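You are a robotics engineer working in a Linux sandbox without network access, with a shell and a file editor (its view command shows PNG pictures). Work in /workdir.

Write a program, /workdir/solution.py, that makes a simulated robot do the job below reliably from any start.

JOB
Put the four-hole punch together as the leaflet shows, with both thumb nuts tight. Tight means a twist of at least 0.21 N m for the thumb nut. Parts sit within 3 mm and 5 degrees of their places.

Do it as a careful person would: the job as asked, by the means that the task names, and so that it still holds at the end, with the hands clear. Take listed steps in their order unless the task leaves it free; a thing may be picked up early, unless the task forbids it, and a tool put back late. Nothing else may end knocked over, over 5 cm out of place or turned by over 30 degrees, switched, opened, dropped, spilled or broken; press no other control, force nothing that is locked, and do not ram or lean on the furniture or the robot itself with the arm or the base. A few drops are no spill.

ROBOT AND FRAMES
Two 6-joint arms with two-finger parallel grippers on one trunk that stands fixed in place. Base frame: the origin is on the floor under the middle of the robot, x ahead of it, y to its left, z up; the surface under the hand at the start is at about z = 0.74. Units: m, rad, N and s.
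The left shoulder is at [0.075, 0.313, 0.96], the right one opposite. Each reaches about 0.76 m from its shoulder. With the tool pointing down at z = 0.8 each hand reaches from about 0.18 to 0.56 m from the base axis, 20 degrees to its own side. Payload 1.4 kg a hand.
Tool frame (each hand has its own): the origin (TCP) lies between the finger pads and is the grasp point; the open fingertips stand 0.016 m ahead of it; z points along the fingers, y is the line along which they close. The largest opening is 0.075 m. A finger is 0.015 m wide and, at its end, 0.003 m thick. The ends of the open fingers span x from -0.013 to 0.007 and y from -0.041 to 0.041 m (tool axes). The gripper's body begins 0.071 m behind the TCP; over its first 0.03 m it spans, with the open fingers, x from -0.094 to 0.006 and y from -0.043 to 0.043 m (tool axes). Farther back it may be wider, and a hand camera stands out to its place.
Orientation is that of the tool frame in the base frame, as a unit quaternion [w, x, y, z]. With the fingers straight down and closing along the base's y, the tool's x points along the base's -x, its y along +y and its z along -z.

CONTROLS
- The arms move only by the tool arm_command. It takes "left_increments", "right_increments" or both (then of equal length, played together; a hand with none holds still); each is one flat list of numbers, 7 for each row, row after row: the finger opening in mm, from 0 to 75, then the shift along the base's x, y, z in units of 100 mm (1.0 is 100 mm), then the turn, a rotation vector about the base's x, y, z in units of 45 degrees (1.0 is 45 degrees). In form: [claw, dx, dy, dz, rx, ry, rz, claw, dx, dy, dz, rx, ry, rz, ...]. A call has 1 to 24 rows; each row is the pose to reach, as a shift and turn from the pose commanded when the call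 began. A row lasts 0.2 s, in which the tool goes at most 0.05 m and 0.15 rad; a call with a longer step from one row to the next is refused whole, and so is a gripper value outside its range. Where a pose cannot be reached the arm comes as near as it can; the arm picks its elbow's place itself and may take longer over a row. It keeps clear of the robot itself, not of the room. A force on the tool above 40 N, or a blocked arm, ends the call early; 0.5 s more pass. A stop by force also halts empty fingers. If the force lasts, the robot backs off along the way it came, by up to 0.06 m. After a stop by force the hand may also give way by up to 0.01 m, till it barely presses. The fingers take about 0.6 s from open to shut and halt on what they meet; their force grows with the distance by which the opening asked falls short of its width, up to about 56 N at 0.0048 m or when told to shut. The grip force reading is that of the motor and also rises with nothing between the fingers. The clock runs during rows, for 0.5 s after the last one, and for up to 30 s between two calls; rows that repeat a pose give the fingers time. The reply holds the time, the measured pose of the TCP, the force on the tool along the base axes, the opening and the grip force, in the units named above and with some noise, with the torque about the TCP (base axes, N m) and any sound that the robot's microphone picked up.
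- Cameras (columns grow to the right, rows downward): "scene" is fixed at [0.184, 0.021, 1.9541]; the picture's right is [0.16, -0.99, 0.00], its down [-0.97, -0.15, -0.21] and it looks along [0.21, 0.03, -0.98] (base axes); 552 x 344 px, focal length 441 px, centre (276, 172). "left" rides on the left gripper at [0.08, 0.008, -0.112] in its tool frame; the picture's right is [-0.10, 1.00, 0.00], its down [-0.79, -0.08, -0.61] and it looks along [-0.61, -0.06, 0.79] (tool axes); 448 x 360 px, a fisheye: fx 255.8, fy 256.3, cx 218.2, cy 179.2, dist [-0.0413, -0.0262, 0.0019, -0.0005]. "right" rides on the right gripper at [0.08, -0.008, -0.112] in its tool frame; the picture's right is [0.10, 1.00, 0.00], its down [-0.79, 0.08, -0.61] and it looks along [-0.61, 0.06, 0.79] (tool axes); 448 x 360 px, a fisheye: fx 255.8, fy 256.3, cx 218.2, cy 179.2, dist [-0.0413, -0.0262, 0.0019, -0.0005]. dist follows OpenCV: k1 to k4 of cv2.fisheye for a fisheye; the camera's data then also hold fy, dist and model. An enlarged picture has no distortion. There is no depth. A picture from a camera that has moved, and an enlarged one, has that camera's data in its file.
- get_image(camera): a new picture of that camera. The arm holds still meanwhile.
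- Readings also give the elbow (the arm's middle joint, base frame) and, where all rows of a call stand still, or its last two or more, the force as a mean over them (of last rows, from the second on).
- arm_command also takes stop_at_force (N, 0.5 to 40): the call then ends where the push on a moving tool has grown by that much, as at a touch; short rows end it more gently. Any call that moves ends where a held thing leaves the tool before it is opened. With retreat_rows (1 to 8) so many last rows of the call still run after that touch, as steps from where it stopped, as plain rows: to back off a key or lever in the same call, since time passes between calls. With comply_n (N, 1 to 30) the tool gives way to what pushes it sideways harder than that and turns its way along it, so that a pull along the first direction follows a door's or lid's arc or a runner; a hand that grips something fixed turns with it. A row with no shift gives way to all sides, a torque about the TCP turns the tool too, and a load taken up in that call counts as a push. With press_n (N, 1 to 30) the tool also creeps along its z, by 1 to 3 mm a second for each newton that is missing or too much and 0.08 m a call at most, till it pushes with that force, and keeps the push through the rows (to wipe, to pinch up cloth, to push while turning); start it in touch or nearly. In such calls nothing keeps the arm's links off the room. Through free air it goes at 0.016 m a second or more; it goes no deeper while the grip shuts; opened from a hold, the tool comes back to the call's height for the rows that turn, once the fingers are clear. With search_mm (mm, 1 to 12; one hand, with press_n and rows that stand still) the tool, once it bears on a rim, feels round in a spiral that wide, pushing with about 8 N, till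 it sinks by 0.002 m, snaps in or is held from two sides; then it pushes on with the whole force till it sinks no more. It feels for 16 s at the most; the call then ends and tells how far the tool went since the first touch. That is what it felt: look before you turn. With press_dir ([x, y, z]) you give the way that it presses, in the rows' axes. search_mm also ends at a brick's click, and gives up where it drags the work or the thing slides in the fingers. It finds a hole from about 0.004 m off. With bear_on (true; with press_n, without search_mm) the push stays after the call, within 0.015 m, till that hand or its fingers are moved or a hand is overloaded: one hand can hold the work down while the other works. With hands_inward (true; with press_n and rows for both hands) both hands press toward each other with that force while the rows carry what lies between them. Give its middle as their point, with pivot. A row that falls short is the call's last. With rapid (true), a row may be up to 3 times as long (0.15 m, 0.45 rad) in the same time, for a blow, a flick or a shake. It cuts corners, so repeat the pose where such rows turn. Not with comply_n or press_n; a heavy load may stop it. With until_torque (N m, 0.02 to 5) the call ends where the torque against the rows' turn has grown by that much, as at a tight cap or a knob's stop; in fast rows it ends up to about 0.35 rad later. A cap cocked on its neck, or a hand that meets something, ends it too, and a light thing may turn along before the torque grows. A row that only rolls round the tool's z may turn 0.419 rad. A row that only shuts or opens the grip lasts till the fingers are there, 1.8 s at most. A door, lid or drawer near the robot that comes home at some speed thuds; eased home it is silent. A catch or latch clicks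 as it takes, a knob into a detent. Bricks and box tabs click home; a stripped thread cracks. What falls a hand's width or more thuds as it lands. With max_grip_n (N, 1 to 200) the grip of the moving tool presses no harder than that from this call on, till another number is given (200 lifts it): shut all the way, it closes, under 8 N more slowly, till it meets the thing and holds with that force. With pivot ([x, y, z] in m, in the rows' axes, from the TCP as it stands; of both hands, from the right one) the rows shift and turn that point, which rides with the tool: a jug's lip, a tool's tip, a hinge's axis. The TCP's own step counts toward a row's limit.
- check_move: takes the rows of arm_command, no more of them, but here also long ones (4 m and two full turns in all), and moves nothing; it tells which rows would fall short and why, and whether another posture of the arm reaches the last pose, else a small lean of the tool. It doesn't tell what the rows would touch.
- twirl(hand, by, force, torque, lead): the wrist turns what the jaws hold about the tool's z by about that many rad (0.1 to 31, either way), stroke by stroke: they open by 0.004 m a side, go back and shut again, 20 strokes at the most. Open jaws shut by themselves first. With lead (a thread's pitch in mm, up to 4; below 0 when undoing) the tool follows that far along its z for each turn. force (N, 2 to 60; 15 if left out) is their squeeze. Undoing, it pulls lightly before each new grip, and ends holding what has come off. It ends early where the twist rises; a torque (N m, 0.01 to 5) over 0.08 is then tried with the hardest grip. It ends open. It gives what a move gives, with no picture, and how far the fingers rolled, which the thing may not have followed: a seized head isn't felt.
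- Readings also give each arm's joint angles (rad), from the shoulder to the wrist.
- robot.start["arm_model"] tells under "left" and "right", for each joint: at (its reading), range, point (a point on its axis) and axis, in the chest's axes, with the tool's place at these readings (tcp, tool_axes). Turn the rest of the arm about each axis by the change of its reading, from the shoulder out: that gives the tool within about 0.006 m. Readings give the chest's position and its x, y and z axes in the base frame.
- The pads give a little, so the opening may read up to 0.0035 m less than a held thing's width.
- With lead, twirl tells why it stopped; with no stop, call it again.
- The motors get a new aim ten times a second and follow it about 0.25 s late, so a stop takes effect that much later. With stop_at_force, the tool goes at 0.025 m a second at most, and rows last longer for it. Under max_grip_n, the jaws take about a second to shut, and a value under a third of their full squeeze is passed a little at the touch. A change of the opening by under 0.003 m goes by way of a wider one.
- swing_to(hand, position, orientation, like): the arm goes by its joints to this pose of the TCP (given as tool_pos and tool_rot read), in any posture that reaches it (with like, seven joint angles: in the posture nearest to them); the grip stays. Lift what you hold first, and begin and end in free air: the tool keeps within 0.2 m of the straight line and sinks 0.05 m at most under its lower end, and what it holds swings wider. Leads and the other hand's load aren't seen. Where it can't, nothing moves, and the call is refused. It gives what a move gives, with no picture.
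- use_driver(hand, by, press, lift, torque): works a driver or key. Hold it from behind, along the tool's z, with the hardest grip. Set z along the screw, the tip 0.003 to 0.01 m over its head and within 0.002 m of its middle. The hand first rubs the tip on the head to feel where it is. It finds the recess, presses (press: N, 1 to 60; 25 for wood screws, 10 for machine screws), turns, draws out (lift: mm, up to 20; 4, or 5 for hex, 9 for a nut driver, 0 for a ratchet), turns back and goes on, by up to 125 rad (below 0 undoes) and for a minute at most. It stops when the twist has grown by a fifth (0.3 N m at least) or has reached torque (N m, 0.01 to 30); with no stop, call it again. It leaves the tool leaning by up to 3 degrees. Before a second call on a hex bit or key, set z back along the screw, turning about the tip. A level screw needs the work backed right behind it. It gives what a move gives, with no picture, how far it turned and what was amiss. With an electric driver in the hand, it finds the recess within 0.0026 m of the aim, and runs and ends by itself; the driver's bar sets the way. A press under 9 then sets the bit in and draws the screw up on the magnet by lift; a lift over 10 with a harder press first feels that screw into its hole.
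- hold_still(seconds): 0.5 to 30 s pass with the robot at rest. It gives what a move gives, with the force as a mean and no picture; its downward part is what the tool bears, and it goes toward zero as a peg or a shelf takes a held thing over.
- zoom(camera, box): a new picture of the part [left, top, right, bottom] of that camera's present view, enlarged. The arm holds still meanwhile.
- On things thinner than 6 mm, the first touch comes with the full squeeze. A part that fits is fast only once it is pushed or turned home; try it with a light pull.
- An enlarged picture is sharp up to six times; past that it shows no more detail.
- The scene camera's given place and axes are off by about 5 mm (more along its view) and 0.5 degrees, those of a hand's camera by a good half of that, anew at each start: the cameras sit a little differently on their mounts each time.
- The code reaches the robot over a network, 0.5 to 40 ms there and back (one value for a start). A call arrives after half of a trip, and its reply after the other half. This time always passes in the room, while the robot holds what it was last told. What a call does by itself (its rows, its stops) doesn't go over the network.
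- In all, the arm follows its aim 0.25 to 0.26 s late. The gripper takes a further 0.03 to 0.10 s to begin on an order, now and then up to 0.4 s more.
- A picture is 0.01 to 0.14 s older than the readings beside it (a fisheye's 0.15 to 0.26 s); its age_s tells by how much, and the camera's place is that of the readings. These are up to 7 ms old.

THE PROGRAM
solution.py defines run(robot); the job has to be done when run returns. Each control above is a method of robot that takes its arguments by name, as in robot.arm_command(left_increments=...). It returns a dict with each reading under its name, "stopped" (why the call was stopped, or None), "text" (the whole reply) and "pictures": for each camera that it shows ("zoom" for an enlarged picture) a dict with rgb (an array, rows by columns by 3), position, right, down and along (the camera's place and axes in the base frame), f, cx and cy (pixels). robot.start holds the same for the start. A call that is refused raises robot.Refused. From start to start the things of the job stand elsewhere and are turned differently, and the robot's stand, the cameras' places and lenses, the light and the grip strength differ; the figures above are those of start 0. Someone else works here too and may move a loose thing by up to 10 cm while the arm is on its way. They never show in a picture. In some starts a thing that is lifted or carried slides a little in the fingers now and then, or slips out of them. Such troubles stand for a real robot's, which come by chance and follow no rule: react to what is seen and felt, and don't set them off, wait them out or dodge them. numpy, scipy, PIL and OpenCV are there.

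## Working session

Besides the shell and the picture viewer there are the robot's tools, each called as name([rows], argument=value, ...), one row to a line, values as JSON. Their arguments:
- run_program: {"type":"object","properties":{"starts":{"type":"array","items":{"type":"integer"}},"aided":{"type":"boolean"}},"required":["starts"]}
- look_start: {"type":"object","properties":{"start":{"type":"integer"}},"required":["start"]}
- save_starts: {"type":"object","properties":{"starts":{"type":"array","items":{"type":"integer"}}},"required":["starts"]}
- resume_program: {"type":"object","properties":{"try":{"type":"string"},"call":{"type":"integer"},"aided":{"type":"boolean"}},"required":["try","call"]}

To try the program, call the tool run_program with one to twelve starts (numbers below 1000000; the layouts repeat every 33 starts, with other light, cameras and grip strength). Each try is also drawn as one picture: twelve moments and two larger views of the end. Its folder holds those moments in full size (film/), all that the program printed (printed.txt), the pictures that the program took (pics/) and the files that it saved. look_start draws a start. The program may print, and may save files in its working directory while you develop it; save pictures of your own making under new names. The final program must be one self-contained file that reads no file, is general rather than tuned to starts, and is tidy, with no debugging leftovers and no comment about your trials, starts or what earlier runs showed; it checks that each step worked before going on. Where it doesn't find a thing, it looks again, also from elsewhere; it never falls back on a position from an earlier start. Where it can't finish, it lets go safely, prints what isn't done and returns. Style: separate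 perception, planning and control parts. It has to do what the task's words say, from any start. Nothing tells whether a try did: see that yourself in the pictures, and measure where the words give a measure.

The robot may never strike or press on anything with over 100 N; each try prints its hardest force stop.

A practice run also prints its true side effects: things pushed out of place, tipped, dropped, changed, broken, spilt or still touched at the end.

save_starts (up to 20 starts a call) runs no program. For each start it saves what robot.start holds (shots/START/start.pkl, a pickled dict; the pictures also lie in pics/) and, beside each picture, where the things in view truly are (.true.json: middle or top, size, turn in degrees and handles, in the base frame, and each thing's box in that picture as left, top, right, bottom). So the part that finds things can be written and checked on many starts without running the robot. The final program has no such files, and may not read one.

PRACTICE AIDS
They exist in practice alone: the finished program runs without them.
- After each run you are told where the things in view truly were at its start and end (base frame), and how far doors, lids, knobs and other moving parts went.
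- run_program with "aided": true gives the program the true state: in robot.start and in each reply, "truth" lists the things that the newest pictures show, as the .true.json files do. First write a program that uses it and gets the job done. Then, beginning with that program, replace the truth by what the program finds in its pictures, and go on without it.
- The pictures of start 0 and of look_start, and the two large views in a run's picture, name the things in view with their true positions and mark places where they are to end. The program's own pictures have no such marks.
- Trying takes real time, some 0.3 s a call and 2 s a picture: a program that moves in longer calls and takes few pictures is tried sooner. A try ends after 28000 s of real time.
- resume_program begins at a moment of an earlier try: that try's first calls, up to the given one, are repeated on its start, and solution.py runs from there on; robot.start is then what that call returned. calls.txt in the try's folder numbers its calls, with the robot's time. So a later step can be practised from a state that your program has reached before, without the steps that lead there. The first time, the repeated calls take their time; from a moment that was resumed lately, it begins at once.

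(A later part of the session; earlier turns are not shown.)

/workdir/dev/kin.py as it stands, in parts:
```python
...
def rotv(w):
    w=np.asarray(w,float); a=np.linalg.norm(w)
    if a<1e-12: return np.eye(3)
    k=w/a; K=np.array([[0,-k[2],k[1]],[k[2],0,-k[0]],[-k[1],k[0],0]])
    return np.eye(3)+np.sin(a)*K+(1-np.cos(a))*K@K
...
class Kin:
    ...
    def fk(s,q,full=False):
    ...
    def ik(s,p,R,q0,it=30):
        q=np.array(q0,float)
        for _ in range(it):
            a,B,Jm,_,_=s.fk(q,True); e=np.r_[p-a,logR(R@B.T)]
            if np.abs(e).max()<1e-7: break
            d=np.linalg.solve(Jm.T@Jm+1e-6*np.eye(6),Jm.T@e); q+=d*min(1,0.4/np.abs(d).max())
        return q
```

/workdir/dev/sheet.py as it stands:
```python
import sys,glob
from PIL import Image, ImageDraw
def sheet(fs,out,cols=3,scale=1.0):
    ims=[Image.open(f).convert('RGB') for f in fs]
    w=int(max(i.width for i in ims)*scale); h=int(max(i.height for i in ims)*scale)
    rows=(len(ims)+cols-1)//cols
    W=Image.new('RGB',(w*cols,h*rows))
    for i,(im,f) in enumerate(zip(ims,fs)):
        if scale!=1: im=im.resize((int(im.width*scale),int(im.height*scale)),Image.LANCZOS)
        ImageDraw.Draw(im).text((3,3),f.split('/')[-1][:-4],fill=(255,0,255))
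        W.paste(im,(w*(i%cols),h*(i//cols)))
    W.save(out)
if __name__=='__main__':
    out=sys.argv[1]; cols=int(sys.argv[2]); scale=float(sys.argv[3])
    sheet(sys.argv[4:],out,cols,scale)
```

View /tmp/a.png

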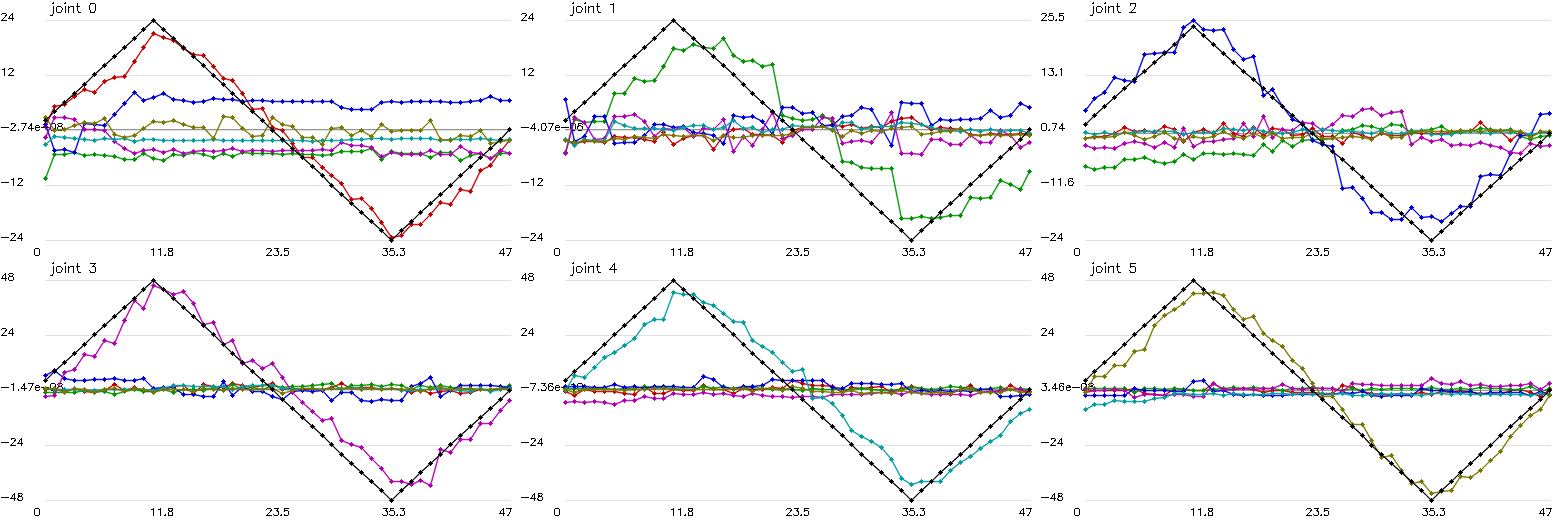

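```bash
cd /workdir; cat > solution.py <<'E'
import numpy as np, json, time,sys,pickle
sys.path.insert(0,'/workdir/dev')
from kin import *
np.set_printoptions(precision=1,suppress=True,linewidth=200)
DOWN=np.diag([-1.,1,-1])
def R2q(R): q=Rot.from_matrix(R).as_quat(); return [q[3],q[0],q[1],q[2]]
def ori(yaw,pitch,roll=0): return rotv([0,0,yaw])@rotv([0,-pitch,0])@rotv([roll,0,0])@DOWN
def run(robot):
    rng=np.random.default_rng(1)
    LOG=[]
    base=[t for t in robot.start['truth'] if t['name']=='punch base']
    for h,sg in(('left',1),('right',-1)):
        r=robot.swing_to(hand=h,position=[0.2,0.55*sg,1.0],orientation=R2q(ori(0.9*sg,0)))
    for h,sg in(('right',-1),('left',1)):
        k=Kin(robot.start['arm_model'][h]); n=0; errs=[]
        while n<36:
            p=np.array([rng.uniform(0.25,0.58),sg*rng.uniform(-0.12,0.32),rng.uniform(0.85,0.95)])
            az=np.arctan2(p[1]-0.3*sg,p[0]-0.06)
            R=ori(az+rng.uniform(-1.2,1.2)*(n%2),rng.uniform(-0.1,0.6)*(n%3>0))
            q=k.ik(p,R,k.at,60); a,B=k.fk(q)
            if np.linalg.norm(a-p)>1e-4 or (q<k.rng[:,0]+0.08).any() or (q>k.rng[:,1]-0.08).any() or q[2]<0.5: continue
            try: r=robot.swing_to(hand=h,position=list(p),orientation=R2q(R),like=list(np.insert(q,2,0)))
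            except robot.Refused as e: print('refused',e); continue
            r=robot.hold_still(seconds=0.5)
            pic=robot.get_image(camera=h)['pictures'][h]
            errs.append(np.array(r[h+'_joint angles'])[J]-q)
            LOG.append((h,{a:b for a,b in r.items() if a!='pictures'},pic,q)); n+=1
        print(h,r['time'],np.mean(errs,0)*1e3,np.std(errs,0)*1e3)
        robot.swing_to(hand=h,position=[0.2,0.55*sg,1.0],orientation=R2q(ori(0.9*sg,0)))
    sc=[robot.get_image(camera='scene')['pictures']['scene']]
    pickle.dump((robot.start,LOG,sc),open('log.pkl','wb'))
E
```

```text
(no output)
```

run_program(starts=[8,9,15], aided=true)

```text
start 8: the program ran to its end; ended at 165 s after 221 calls; force stops 0; side effects: none; picture: runs/007_start8/film.png
truly, at the start (base frame, m): punch base middle [0.537, -0.041, 0.773], turned 101.0 degrees; punch die middle [0.401, 0.008, 0.748], turned -18.0 degrees; return spring middle [0.367, -0.041, 0.753], turned 36.0 degrees; punch pin middle [0.69, -0.366, 0.764], turned 124.0 degrees; punch die middle [0.364, 0.11, 0.748], turned -180.0 degrees; return spring middle [0.768, 0.29, 0.753], turned 84.0 degrees; punch pin middle [0.478, -0.516, 0.764], turned -108.0 degrees; punch die middle [0.329, -0.001, 0.748], turned -21.0 degrees; return spring middle [0.403, 0.38, 0.753], turned -179.0 degrees; punch pin middle [0.638, -0.161, 0.764], turned -115.0 degrees; punch die middle [0.324, 0.266, 0.748], turned -8.0 degrees; return spring middle [0.661, 0.296, 0.753], turned -8.0 degrees; punch pin middle [0.734, -0.299, 0.764], turned 15.0 degrees; spacer collar middle [0.427, 0.245, 0.746], turned 2.0 degrees; spacer collar middle [0.491, 0.436, 0.746], turned -162.0 degrees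; paper bed middle [0.48, 0.188, 0.749], turned 0.0 degrees
truly, at the end (base frame, m): punch base middle [0.537, -0.041, 0.773], turned 101.0 degrees; punch die middle [0.401, 0.008, 0.748], turned -18.0 degrees; return spring middle [0.367, -0.041, 0.753], turned 36.0 degrees; punch pin middle [0.69, -0.366, 0.764], turned 124.0 degrees; punch die middle [0.364, 0.11, 0.748], turned -180.0 degrees; return spring middle [0.768, 0.29, 0.753], turned 84.0 degrees; punch pin middle [0.478, -0.516, 0.764], turned -108.0 degrees; punch die middle [0.329, -0.001, 0.748], turned -21.0 degrees; return spring middle [0.403, 0.38, 0.753], turned -179.0 degrees; punch pin middle [0.638, -0.161, 0.764], turned -115.0 degrees; punch die middle [0.324, 0.266, 0.748], turned -8.0 degrees; return spring middle [0.661, 0.296, 0.753], turned -8.0 degrees; punch pin middle [0.734, -0.299, 0.764], turned 15.0 degrees; spacer collar middle [0.427, 0.245, 0.746], turned 2.0 degrees; spacer collar middle [0.491, 0.436, 0.746], turned -162.0 degrees; paper bed middle [0.48, 0.188, 0.749], turned 0.0 degrees
right 83.4 [ 0.9  0.5 -1.6 -1.4  0.4  0.9] [2.8 6.8 8.  5.  4.8 3.7]
left 163.6 [-0.8  0.1 -0.1 -1.6 -0.7 -0.2] [4.4 6.9 5.6 5.4 5.1 2.9]

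start 9: the program ran to its end; ended at 168 s after 221 calls; force stops 0; side effects: none; picture: runs/007_start9/film.png
truly, at the start (base frame, m): punch base middle [0.465, -0.05, 0.773], turned -90.0 degrees; punch die middle [0.574, -0.068, 0.748], turned -13.0 degrees; return spring middle [0.546, -0.003, 0.753], turned -138.0 degrees; punch pin middle [0.683, -0.395, 0.764], turned -168.0 degrees; punch die middle [0.42, 0.416, 0.748], turned -51.0 degrees; return spring middle [0.553, 0.045, 0.753], turned -133.0 degrees; punch pin middle [0.392, -0.153, 0.764], turned 79.0 degrees; punch die middle [0.613, 0.122, 0.748], turned 113.0 degrees; return spring middle [0.523, 0.386, 0.753], turned 119.0 degrees; punch pin middle [0.412, -0.565, 0.764], turned -118.0 degrees; punch die middle [0.69, 0.221, 0.748], turned -143.0 degrees; return spring middle [0.339, 0.332, 0.753], turned 173.0 degrees; punch pin middle [0.446, -0.386, 0.77], turned 173.0 degrees; spacer collar middle [0.466, 0.429, 0.746], turned 75.0 degrees; spacer collar middle [0.293, 0.328, 0.746], turned -51.0 degrees; paper bed middle [0.457, 0.213, 0.749], turned -3.0 degrees
truly, at the end (base frame, m): punch base middle [0.465, -0.05, 0.773], turned -90.0 degrees; punch die middle [0.574, -0.068, 0.748], turned -13.0 degrees; return spring middle [0.546, -0.003, 0.753], turned -138.0 degrees; punch pin middle [0.683, -0.395, 0.764], turned -168.0 degrees; punch die middle [0.42, 0.416, 0.748], turned -51.0 degrees; return spring middle [0.553, 0.045, 0.753], turned -133.0 degrees; punch pin middle [0.392, -0.153, 0.764], turned 79.0 degrees; punch die middle [0.613, 0.122, 0.748], turned 113.0 degrees; return spring middle [0.523, 0.386, 0.753], turned 119.0 degrees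; punch die middle [0.69, 0.221, 0.748], turned -143.0 degrees; return spring middle [0.339, 0.332, 0.753], turned 173.0 degrees; punch pin middle [0.446, -0.386, 0.77], turned 173.0 degrees; spacer collar middle [0.466, 0.429, 0.746], turned 75.0 degrees; spacer collar middle [0.293, 0.328, 0.746], turned -51.0 degrees; paper bed middle [0.457, 0.213, 0.749], turned -3.0 degrees; guide bar middle [0.494, -0.275, 0.748], turned -5.0 degrees
right 85.4 [ 0.5 -0.1  0.7 -2.6  0.3 -0.2] [3.4 6.4 4.8 5.4 3.9 3.3]
left 167.0 [-0.6  0.2  0.6 -2.8 -0.3 -0.3] [4.  6.9 6.3 5.9 4.5 3.4]

start 15: the program ran to its end; ended at 165 s after 221 calls; force stops 0; side effects: none; picture: runs/007_start15/film.png
truly, at the start (base frame, m): punch base middle [0.469, -0.061, 0.773], turned -89.0 degrees; punch die middle [0.287, 0.368, 0.748], turned -116.0 degrees; return spring middle [0.636, 0.019, 0.753], turned 118.0 degrees; punch pin middle [0.429, -0.385, 0.764], turned -114.0 degrees; punch die middle [0.595, -0.037, 0.748], turned 0.0 degrees; return spring middle [0.382, 0.237, 0.753], turned 177.0 degrees; punch pin middle [0.293, -0.146, 0.764], turned 112.0 degrees; punch die middle [0.547, 0.422, 0.748], turned 113.0 degrees; return spring middle [0.679, 0.247, 0.753], turned 131.0 degrees; punch pin middle [0.612, -0.213, 0.764], turned -174.0 degrees; punch die middle [0.507, 0.244, 0.748], turned -1.0 degrees; return spring middle [0.664, 0.318, 0.753], turned -142.0 degrees; punch pin middle [0.642, -0.44, 0.764], turned 44.0 degrees; spacer collar middle [0.389, 0.424, 0.746], turned 101.0 degrees; spacer collar middle [0.317, 0.063, 0.746], turned -177.0 degrees; paper bed middle [0.444, 0.179, 0.749], turned 1.0 degrees
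truly, at the end (base frame, m): punch base middle [0.469, -0.061, 0.773], turned -89.0 degrees; punch die middle [0.287, 0.368, 0.748], turned -116.0 degrees; return spring middle [0.636, 0.019, 0.753], turned 118.0 degrees; punch pin middle [0.429, -0.385, 0.764], turned -114.0 degrees; punch die middle [0.595, -0.037, 0.748], turned 0.0 degrees; return spring middle [0.382, 0.237, 0.753], turned 177.0 degrees; punch pin middle [0.293, -0.146, 0.764], turned 112.0 degrees; punch die middle [0.547, 0.422, 0.748], turned 113.0 degrees; return spring middle [0.679, 0.247, 0.753], turned 131.0 degrees; punch pin middle [0.612, -0.213, 0.764], turned -174.0 degrees; punch die middle [0.507, 0.244, 0.748], turned -1.0 degrees; return spring middle [0.664, 0.318, 0.753], turned -142.0 degrees; punch pin middle [0.642, -0.44, 0.764], turned 44.0 degrees; spacer collar middle [0.389, 0.424, 0.746], turned 101.0 degrees; spacer collar middle [0.317, 0.063, 0.746], turned -177.0 degrees; paper bed middle [0.444, 0.179, 0.749], turned 1.0 degrees
right 83.8 [ 0.6 -0.3  0.9 -2.1  0.1 -0.9] [3.3 6.  5.  4.5 4.3 3.7]
left 163.8 [-1.   1.4  1.1 -5.  -0.4 -0.3] [ 4.7 11.7 10.4 24.1  4.1  5.7]
```

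```bash
cd /workdir; ls runs; python3 dev/sheet.py /tmp/a.png 4 0.9 $(ls runs/007_start8/pics/*_right.png | head -13 | tail -12)
```

```text
002_start8
003_start13
003_start3
004_start8
005_start8
006_start8
007_start15
007_start8
007_start9
```

View /tmp/a.png

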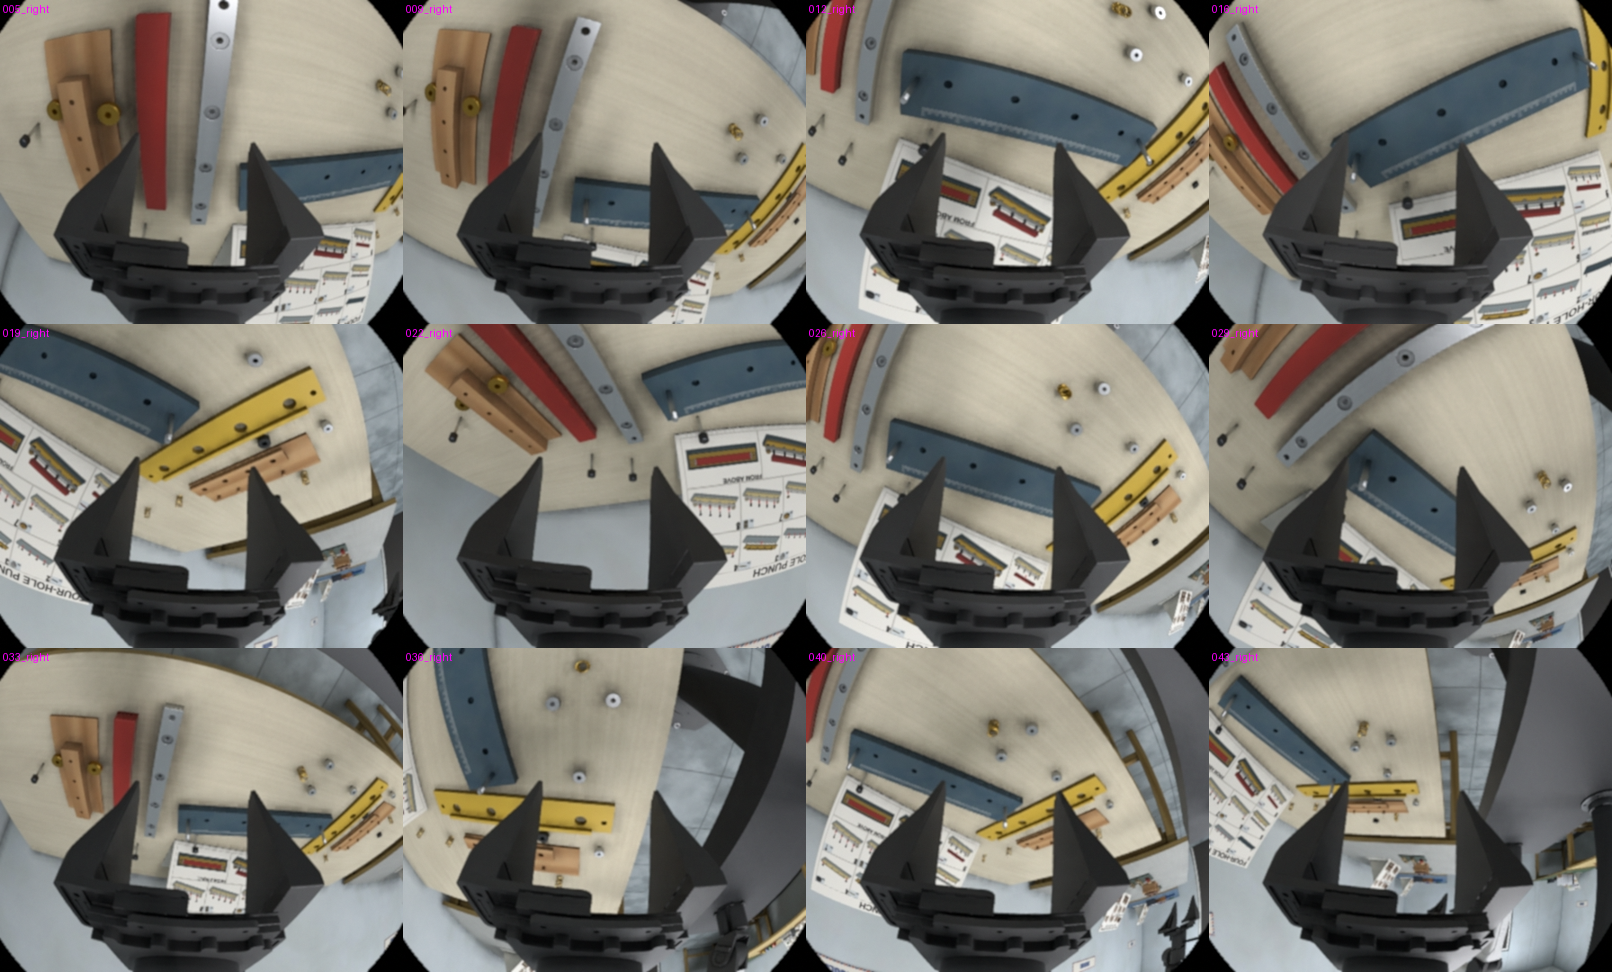

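```bash
cd /workdir; cat > dev/vis0.py <<'E'
import numpy as np, cv2, json
from scipy.ndimage import map_coordinates
from kin import rotv, logR
class View:
    def __init__(s,p):
        s.rgb=np.asarray(p['rgb']); s.pos=np.array(p['position'],float)
        u,_,v=np.linalg.svd(np.array([p['right'],p['down'],p['along']],float)); s.R=u@v
        s.f=p['f']; s.fy=p.get('fy',p['f']); s.cx=p['cx']; s.cy=p['cy']; s.dist=p.get('dist')
        s.img=cv2.GaussianBlur(np.sqrt(s.rgb.astype(np.float32)/255),(0,0),0.7)
    def project(s,X,pos=None,R=None):
        c=(np.asarray(X)-(s.pos if pos is None else pos))@(s.R if R is None else R).T
        if s.dist is None:
            k=1/np.maximum(c[...,2],1e-6)
        else:
            r=np.hypot(c[...,0],c[...,1])+1e-12; t=np.arctan2(r,c[...,2]); t2=np.minimum(t,1.35)**2; d=s.dist
            k=t*(1+t2*(d[0]+t2*(d[1]+t2*(d[2]+t2*d[3]))))/r
        return np.stack([s.cx-OFF+s.f*k*c[...,0],s.cy-OFF+s.fy*k*c[...,1]],-1)
    def rays(s,uv):
        uv=np.asarray(uv,float); x=(uv[...,0]-s.cx+OFF)/s.f; y=(uv[...,1]-s.cy+OFF)/s.fy
        if s.dist is None: c=np.stack([x,y,np.ones_like(x)],-1); c/=np.linalg.norm(c,axis=-1,keepdims=True)
        else:
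            td=np.hypot(x,y)+1e-12; t=td.copy(); d=s.dist
            for _ in range(12): t2=np.minimum(t,1.35)**2; t=td/(1+t2*(d[0]+t2*(d[1]+t2*(d[2]+t2*d[3]))))
            c=np.stack([x/td*np.sin(t),y/td*np.sin(t),np.cos(t)],-1)
        return c@s.R
    def hit(s,uv,z):
        d=s.rays(uv); return s.pos+d*((z-s.pos[2])/d[...,2])[...,None]
OFF=0.5
def load(f):
    p=json.load(open(f[:-4]+'.json')); p['rgb']=cv2.imread(f)[:,:,::-1].copy(); return View(p)
E
cat > solution.py <<'E'
import numpy as np, json, time,sys,pickle
sys.path.insert(0,'/workdir/dev')
from kin import *
from vis0 import *
DOWN=np.diag([-1.,1,-1])
def R2q(R): q=Rot.from_matrix(R).as_quat(); return [q[3],q[0],q[1],q[2]]
def ori(yaw,pitch,roll=0): return rotv([0,0,yaw])@rotv([0,-pitch,0])@rotv([roll,0,0])@DOWN
def run(robot):
    for h,sg in(('left',1),('right',-1)):
        r=robot.swing_to(hand=h,position=[0.15,0.6*sg,1.0],orientation=R2q(ori(1.2*sg,0)))
    v=View(robot.get_image(camera='scene')['pictures']['scene'])
    for y in np.arange(-0.55,0.56,0.15):
        for x in (0.33,0.45,0.57):
            u,w=v.project([x,y,0.75]); u=np.clip(u,46,552-46); w=np.clip(w,29,344-29)
            robot.zoom(camera='scene',box=[u-46,w-28.6,u+46,w+28.6])
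E
```

```text
(no output)
```

run_program(starts=[0,4])

```text
start 0: the program ran to its end; ended at 4 s after 27 calls; force stops 0; side effects: none; picture: runs/008_start0/film.png
truly, at the start (base frame, m): punch base middle [0.465, 0.05, 0.773], turned -90.0 degrees; punch die middle [0.292, 0.477, 0.748], turned -42.0 degrees; return spring middle [0.594, 0.162, 0.753], turned 103.0 degrees; punch pin middle [0.56, -0.395, 0.75], turned -21.0 degrees; punch die middle [0.304, 0.423, 0.748], turned -148.0 degrees; return spring middle [0.526, 0.507, 0.753], turned -160.0 degrees; punch pin middle [0.491, -0.465, 0.764], turned 92.0 degrees; punch die middle [0.387, 0.388, 0.754], turned 25.0 degrees; return spring middle [0.477, 0.348, 0.753], turned 77.0 degrees; punch pin middle [0.482, -0.279, 0.755], turned 164.0 degrees; punch die middle [0.59, 0.12, 0.748], turned -156.0 degrees; return spring middle [0.643, 0.116, 0.753], turned -95.0 degrees; punch pin middle [0.662, -0.398, 0.764], turned -124.0 degrees; spacer collar middle [0.387, 0.497, 0.746], turned 69.0 degrees; spacer collar middle [0.69, 0.508, 0.746], turned -1.0 degrees; paper bed middle [0.457, 0.293, 0.749], turned 0.0 degrees
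truly, at the end (base frame, m): punch base middle [0.465, 0.05, 0.773], turned -90.0 degrees; punch die middle [0.292, 0.477, 0.748], turned -42.0 degrees; return spring middle [0.594, 0.162, 0.753], turned 103.0 degrees; punch pin middle [0.56, -0.395, 0.75], turned -21.0 degrees; punch die middle [0.304, 0.423, 0.748], turned -148.0 degrees; return spring middle [0.526, 0.507, 0.753], turned -160.0 degrees; punch pin middle [0.491, -0.465, 0.764], turned 92.0 degrees; punch die middle [0.387, 0.388, 0.754], turned 25.0 degrees; return spring middle [0.477, 0.348, 0.753], turned 77.0 degrees; punch pin middle [0.482, -0.279, 0.755], turned 164.0 degrees; punch die middle [0.59, 0.12, 0.748], turned -156.0 degrees; return spring middle [0.643, 0.116, 0.753], turned -95.0 degrees; punch pin middle [0.662, -0.398, 0.764], turned -124.0 degrees; spacer collar middle [0.387, 0.497, 0.746], turned 69.0 degrees; spacer collar middle [0.69, 0.508, 0.746], turned -1.0 degrees; paper bed middle [0.457, 0.293, 0.749], turned 0.0 degrees

start 4: the program ran to its end; ended at 5 s after 27 calls; force stops 0; side effects: none; picture: runs/008_start4/film.png
truly, at the start (base frame, m): punch base middle [0.463, -0.067, 0.773], turned -90.0 degrees; punch die middle [0.704, 0.31, 0.748], turned 124.0 degrees; return spring middle [0.577, 0.149, 0.753], turned 118.0 degrees; punch pin middle [0.384, -0.18, 0.764], turned -54.0 degrees; punch die middle [0.611, 0.395, 0.748], turned -170.0 degrees; return spring middle [0.444, 0.195, 0.753], turned -154.0 degrees; punch pin middle [0.337, -0.174, 0.764], turned 119.0 degrees; punch die middle [0.486, 0.239, 0.748], turned 167.0 degrees; return spring middle [0.547, 0.212, 0.753], turned 157.0 degrees; punch pin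 middle [0.309, -0.491, 0.764], turned -56.0 degrees; punch die middle [0.494, 0.441, 0.748], turned -76.0 degrees; return spring middle [0.443, 0.159, 0.753], turned -78.0 degrees; punch pin middle [0.302, -0.212, 0.764], turned 169.0 degrees; spacer collar middle [0.422, 0.347, 0.752], turned 84.0 degrees; spacer collar middle [0.591, 0.042, 0.746], turned -47.0 degrees; paper bed middle [0.36, 0.033, 0.749], turned -91.0 degrees
truly, at the end (base frame, m): punch base middle [0.463, -0.067, 0.773], turned -90.0 degrees; punch die middle [0.704, 0.31, 0.748], turned 124.0 degrees; return spring middle [0.577, 0.149, 0.753], turned 118.0 degrees; punch pin middle [0.384, -0.18, 0.764], turned -54.0 degrees; punch die middle [0.611, 0.395, 0.748], turned -170.0 degrees; return spring middle [0.444, 0.195, 0.753], turned -154.0 degrees; punch pin middle [0.337, -0.174, 0.764], turned 119.0 degrees; punch die middle [0.486, 0.239, 0.748], turned 167.0 degrees; return spring middle [0.547, 0.212, 0.753], turned 157.0 degrees; punch pin middle [0.309, -0.491, 0.764], turned -56.0 degrees; punch die middle [0.494, 0.441, 0.748], turned -76.0 degrees; return spring middle [0.443, 0.159, 0.753], turned -78.0 degrees; punch pin middle [0.302, -0.212, 0.764], turned 169.0 degrees; spacer collar middle [0.422, 0.347, 0.752], turned 84.0 degrees; spacer collar middle [0.591, 0.042, 0.746], turned -47.0 degrees; paper bed middle [0.36, 0.033, 0.749], turned -91.0 degrees
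```

```bash
cd /workdir; ls runs/008_start0/pics | grep png | tr '\n' ' '; python3 dev/sheet.py /tmp/a.png 3 1 runs/008_start0/pics/{005,007,008,009,010,011,020,021,022}_zoom.png
```

```text
000_left.png 000_right.png 000_scene.png 003_scene.png 004_zoom.png 005_zoom.png 006_zoom.png 007_zoom.png 008_zoom.png 009_zoom.png 010_zoom.png 011_zoom.png 012_zoom.png 013_zoom.png 014_zoom.png 015_zoom.png 016_zoom.png 017_zoom.png 018_zoom.png 019_zoom.png 020_zoom.png 021_zoom.png 022_zoom.png 023_zoom.png 024_zoom.png 025_zoom.png 026_zoom.png 027_zoom.png 
```

View /tmp/a.png

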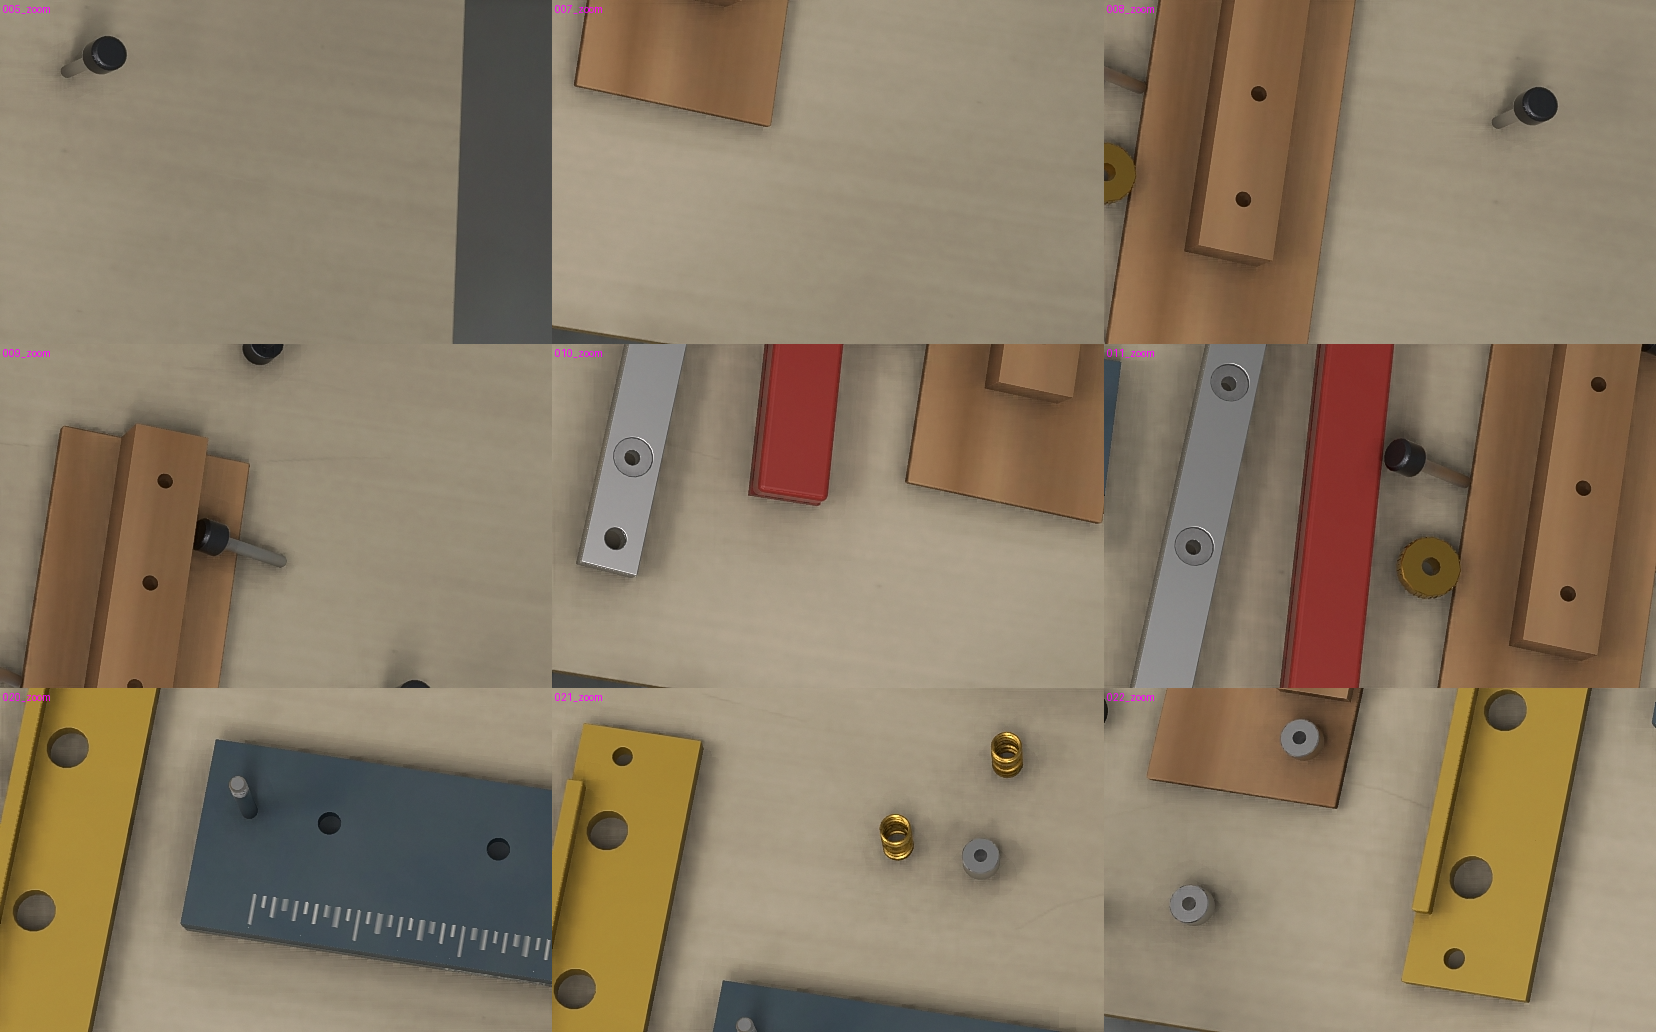

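```bash
cd /workdir; cat > dev/fit0.py <<'E'
import numpy as np, cv2
from vis0 import *
from scipy.optimize import least_squares
class Shape:
    def __init__(s,boxes=(),cyls=(),rings=()):
        s.boxes=[np.array(b,float).reshape(3,2) for b in boxes]; s.cyls=[np.array(c,float) for c in cyls]; s.rings=[np.array(r,float) for r in rings]
    def samples(s,eye,nb=30,nc=32):
        P=[];T=[]
        for b in s.boxes:
            for ax in range(3):
                o=[i for i in range(3) if i!=ax]; n=nb if ax==0 else max(3,nb//5) if ax==1 else 2
                for i in (0,1):
                    for j in (0,1):
                        p=np.zeros((n,3)); p[:,ax]=b[ax,0]+(b[ax,1]-b[ax,0])*(np.arange(n)+.5)/n; p[:,o[0]]=b[o[0],i]; p[:,o[1]]=b[o[1],j]
                        P.append(p); T.append(np.tile(np.eye(3)[ax],(n,1)))
        a=np.arange(nc)*2*np.pi/nc; U=np.c_[np.cos(a),np.sin(a),0*a]; V=np.c_[-np.sin(a),np.cos(a),0*a]
        for x,y,z,r in s.rings+[(c[0],c[1],c[k],c[4]) for c in s.cyls for k in(2,3)]:
            P.append([x,y,z]+r*U); T.append(V)
        for x,y,z0,z1,r in s.cyls:
            d=eye[:2]-[x,y]; b=np.arctan2(d[1],d[0]); h=np.arccos(min(1,r/np.linalg.norm(d)))
            for g in (b+h,b-h):
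                z=z0+(z1-z0)*(np.arange(6)+.5)/6; P.append(np.c_[0*z+x+r*np.cos(g),0*z+y+r*np.sin(g),z]); T.append(np.tile([0,0,1.],(6,1)))
        return np.vstack(P),np.vstack(T)
    def hidden(s,P,eye,e=2e-4):
        D=eye-P; H=np.zeros(len(P),bool); D=np.where(np.abs(D)<1e-9,1e-9,D)
        for b in s.boxes:
            t0=(b[:,0]+e-P)/D; t1=(b[:,1]-e-P)/D; lo=np.minimum(t0,t1).max(1); hi=np.maximum(t0,t1).min(1); H|=(hi>np.maximum(lo,0))&(lo<1)
        for x,y,z0,z1,r in s.cyls:
            o=P[:,:2]-[x,y]; A=(D[:,:2]**2).sum(1); B=(o*D[:,:2]).sum(1); disc=B*B-A*((o*o).sum(1)-(r-e)**2); q=np.sqrt(np.maximum(disc,0))
            a0=(z0+e-P[:,2])/D[:,2]; a1=(z1-e-P[:,2])/D[:,2]
            lo=np.maximum((-B-q)/A,np.minimum(a0,a1)); hi=np.minimum((-B+q)/A,np.maximum(a0,a1)); H|=(disc>0)&(hi>np.maximum(lo,0))&(lo<1)
        return H
def search(v,uv,n,rng,mask=None):
    t=np.arange(-rng-1,rng+1.01,0.5); S=(uv[:,None]+n[:,None]*t[None,:,None]).astype(np.float32)
    I=cv2.remap(v.img,S[...,0],S[...,1],cv2.INTER_LINEAR,borderMode=cv2.BORDER_REPLICATE)
    G=np.linalg.norm(I[:,2:]-I[:,:-2],axis=2); t=t[1:-1]
    pk=(G[:,1:-1]>=G[:,2:])&(G[:,1:-1]>=G[:,:-2])
    sc=np.where(pk,np.sqrt(G[:,1:-1])*np.exp(-0.5*(t[1:-1]/rng)**2),0); k=sc.argmax(1)+1; i=np.arange(len(uv))
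    a,b,c=G[i,k-1],G[i,k],G[i,k+1]; off=t[k]+0.5*0.5*(a-c)/np.minimum(a-2*b+c,-1e-9)
    return off,np.where(sc.max(1)>0,b,0)
def fit(views,model,x0,scale,ranges=(12,8,5,3,2,2),prior=None,thr=0.012,masks=None,verbose=False):
    """model(x,i)->list of (shape,R,t) in view i's frame"""
    x=np.array(x0,float); scale=np.array(scale,float)
    for rg in ranges:
        obs=[]
        for i,v in enumerate(views):
            for j,(sh,R,t) in enumerate(model(x,i)):
                eye=R.T@(v.pos-t); P,T=sh.samples(eye); W=P@R.T+t; uv=v.project(W); d=v.project((P+1e-4*T)@R.T+t)-uv; d/=np.linalg.norm(d,axis=1)[:,None]+1e-12; n=np.c_[-d[:,1],d[:,0]]
                h,w=v.rgb.shape[:2]; ok=~sh.hidden(P,eye)&(uv[:,0]>3)&(uv[:,1]>3)&(uv[:,0]<w-4)&(uv[:,1]<h-4)&((W-v.pos)@v.R[2]>0.02)
                if masks is not None and masks[i] is not None: ok[ok]&=~masks[i][uv[ok,1].astype(int),uv[ok,0].astype(int)]
                if not ok.any(): continue
                off,g=search(v,uv[ok],n[ok],rg); k=np.flatnonzero(ok)[g>thr]
                obs.append((i,j,k,n[k],uv[k]+n[k]*off[g>thr,None],np.minimum(1,g[g>thr]/0.04)))
        def res(z):
            xx=x+z*scale; out=[]; cache={}
            for i,j,k,n,m,w in obs:
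                if i not in cache: cache[i]=model(xx,i)
                sh,R,t=cache[i][j]; v=views[i]; P,_=sh.samples(R.T@(v.pos-t))
                out.append(((v.project(P[k]@R.T+t)-m)*n).sum(1)*w)
            return np.concatenate(out+[(xx-x0)/scale*0.5])
        r=least_squares(res,np.zeros(len(x)),loss='cauchy',f_scale=max(0.4,rg/5),max_nfev=8); x=x+r.x*scale
    return x,r.fun[:-len(x)],r
def draw(v,items,k=1):
    im=cv2.resize(v.rgb,None,fx=k,fy=k,interpolation=cv2.INTER_CUBIC)
    for sh,R,t in items:
        eye=R.T@(v.pos-t); P,_=sh.samples(eye); P=P[~sh.hidden(P,eye)]; W=P@R.T+t; W=W[(W-v.pos)@v.R[2]>0.02]
        for u in (v.project(W)+0.5)*k-0.5:
            if np.abs(u).max()<1e4: cv2.circle(im,(int(round(u[0])),int(round(u[1]))),1,(255,0,255),-1)
    return im
def mosaic(vs):
    v0=vs[0]; o=np.array([[v0.cx-v.cx,v0.cy-v.cy] for v in vs]); lo=o.min(0); h,w=v0.rgb.shape[:2]; sz=(o.max(0)-lo+[w,h]).astype(int)
    im=np.zeros((sz[1],sz[0],3),np.uint8)
    for v,d in zip(vs,o-lo):
        M=np.float32([[1,0,d[0]],[0,1,d[1]]]); m=cv2.warpAffine(np.ones((h,w),np.float32),M,tuple(sz))>0.999; im[m]=cv2.warpAffine(v.rgb,M,tuple(sz),flags=cv2.INTER_CUBIC,borderMode=cv2.BORDER_REPLICATE)[m]
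    return View(dict(rgb=im,position=v0.pos,right=v0.R[0],down=v0.R[1],along=v0.R[2],f=v0.f,cx=v0.cx-lo[0],cy=v0.cy-lo[1]))
E
python3 - <<'E'
import sys,glob; sys.path.insert(0,'dev')
from fit0 import *
for s in (0,4):
    vs=[load(f) for f in sorted(glob.glob(f'runs/008_start{s}/pics/*zoom.png'))]
    print(set(round(v.f,1) for v in vs))
    m=mosaic(vs); print(m.rgb.shape)
    import pickle; pickle.dump(m,open(f'/tmp/m{s}.pkl','wb'))
    if s==0:
        X,Y=np.meshgrid(np.arange(0.68,0.24,-0.0006),np.arange(0.55,-0.5,-0.0006),indexing='ij')
        uv=m.project(np.stack([X,Y,0*X+0.756],-1)).astype(np.float32); o=cv2.remap(m.rgb,uv[...,0],uv[...,1],cv2.INTER_LINEAR)
        cv2.imwrite('/tmp/a.png',o[:,:,::-1])
    else: cv2.imwrite('/tmp/b.png',m.rgb[:,:,::-1])
E
```

```text
{2645.1}
(1190, 2859, 3)
{2808.8}
(1329, 2290, 3)
```

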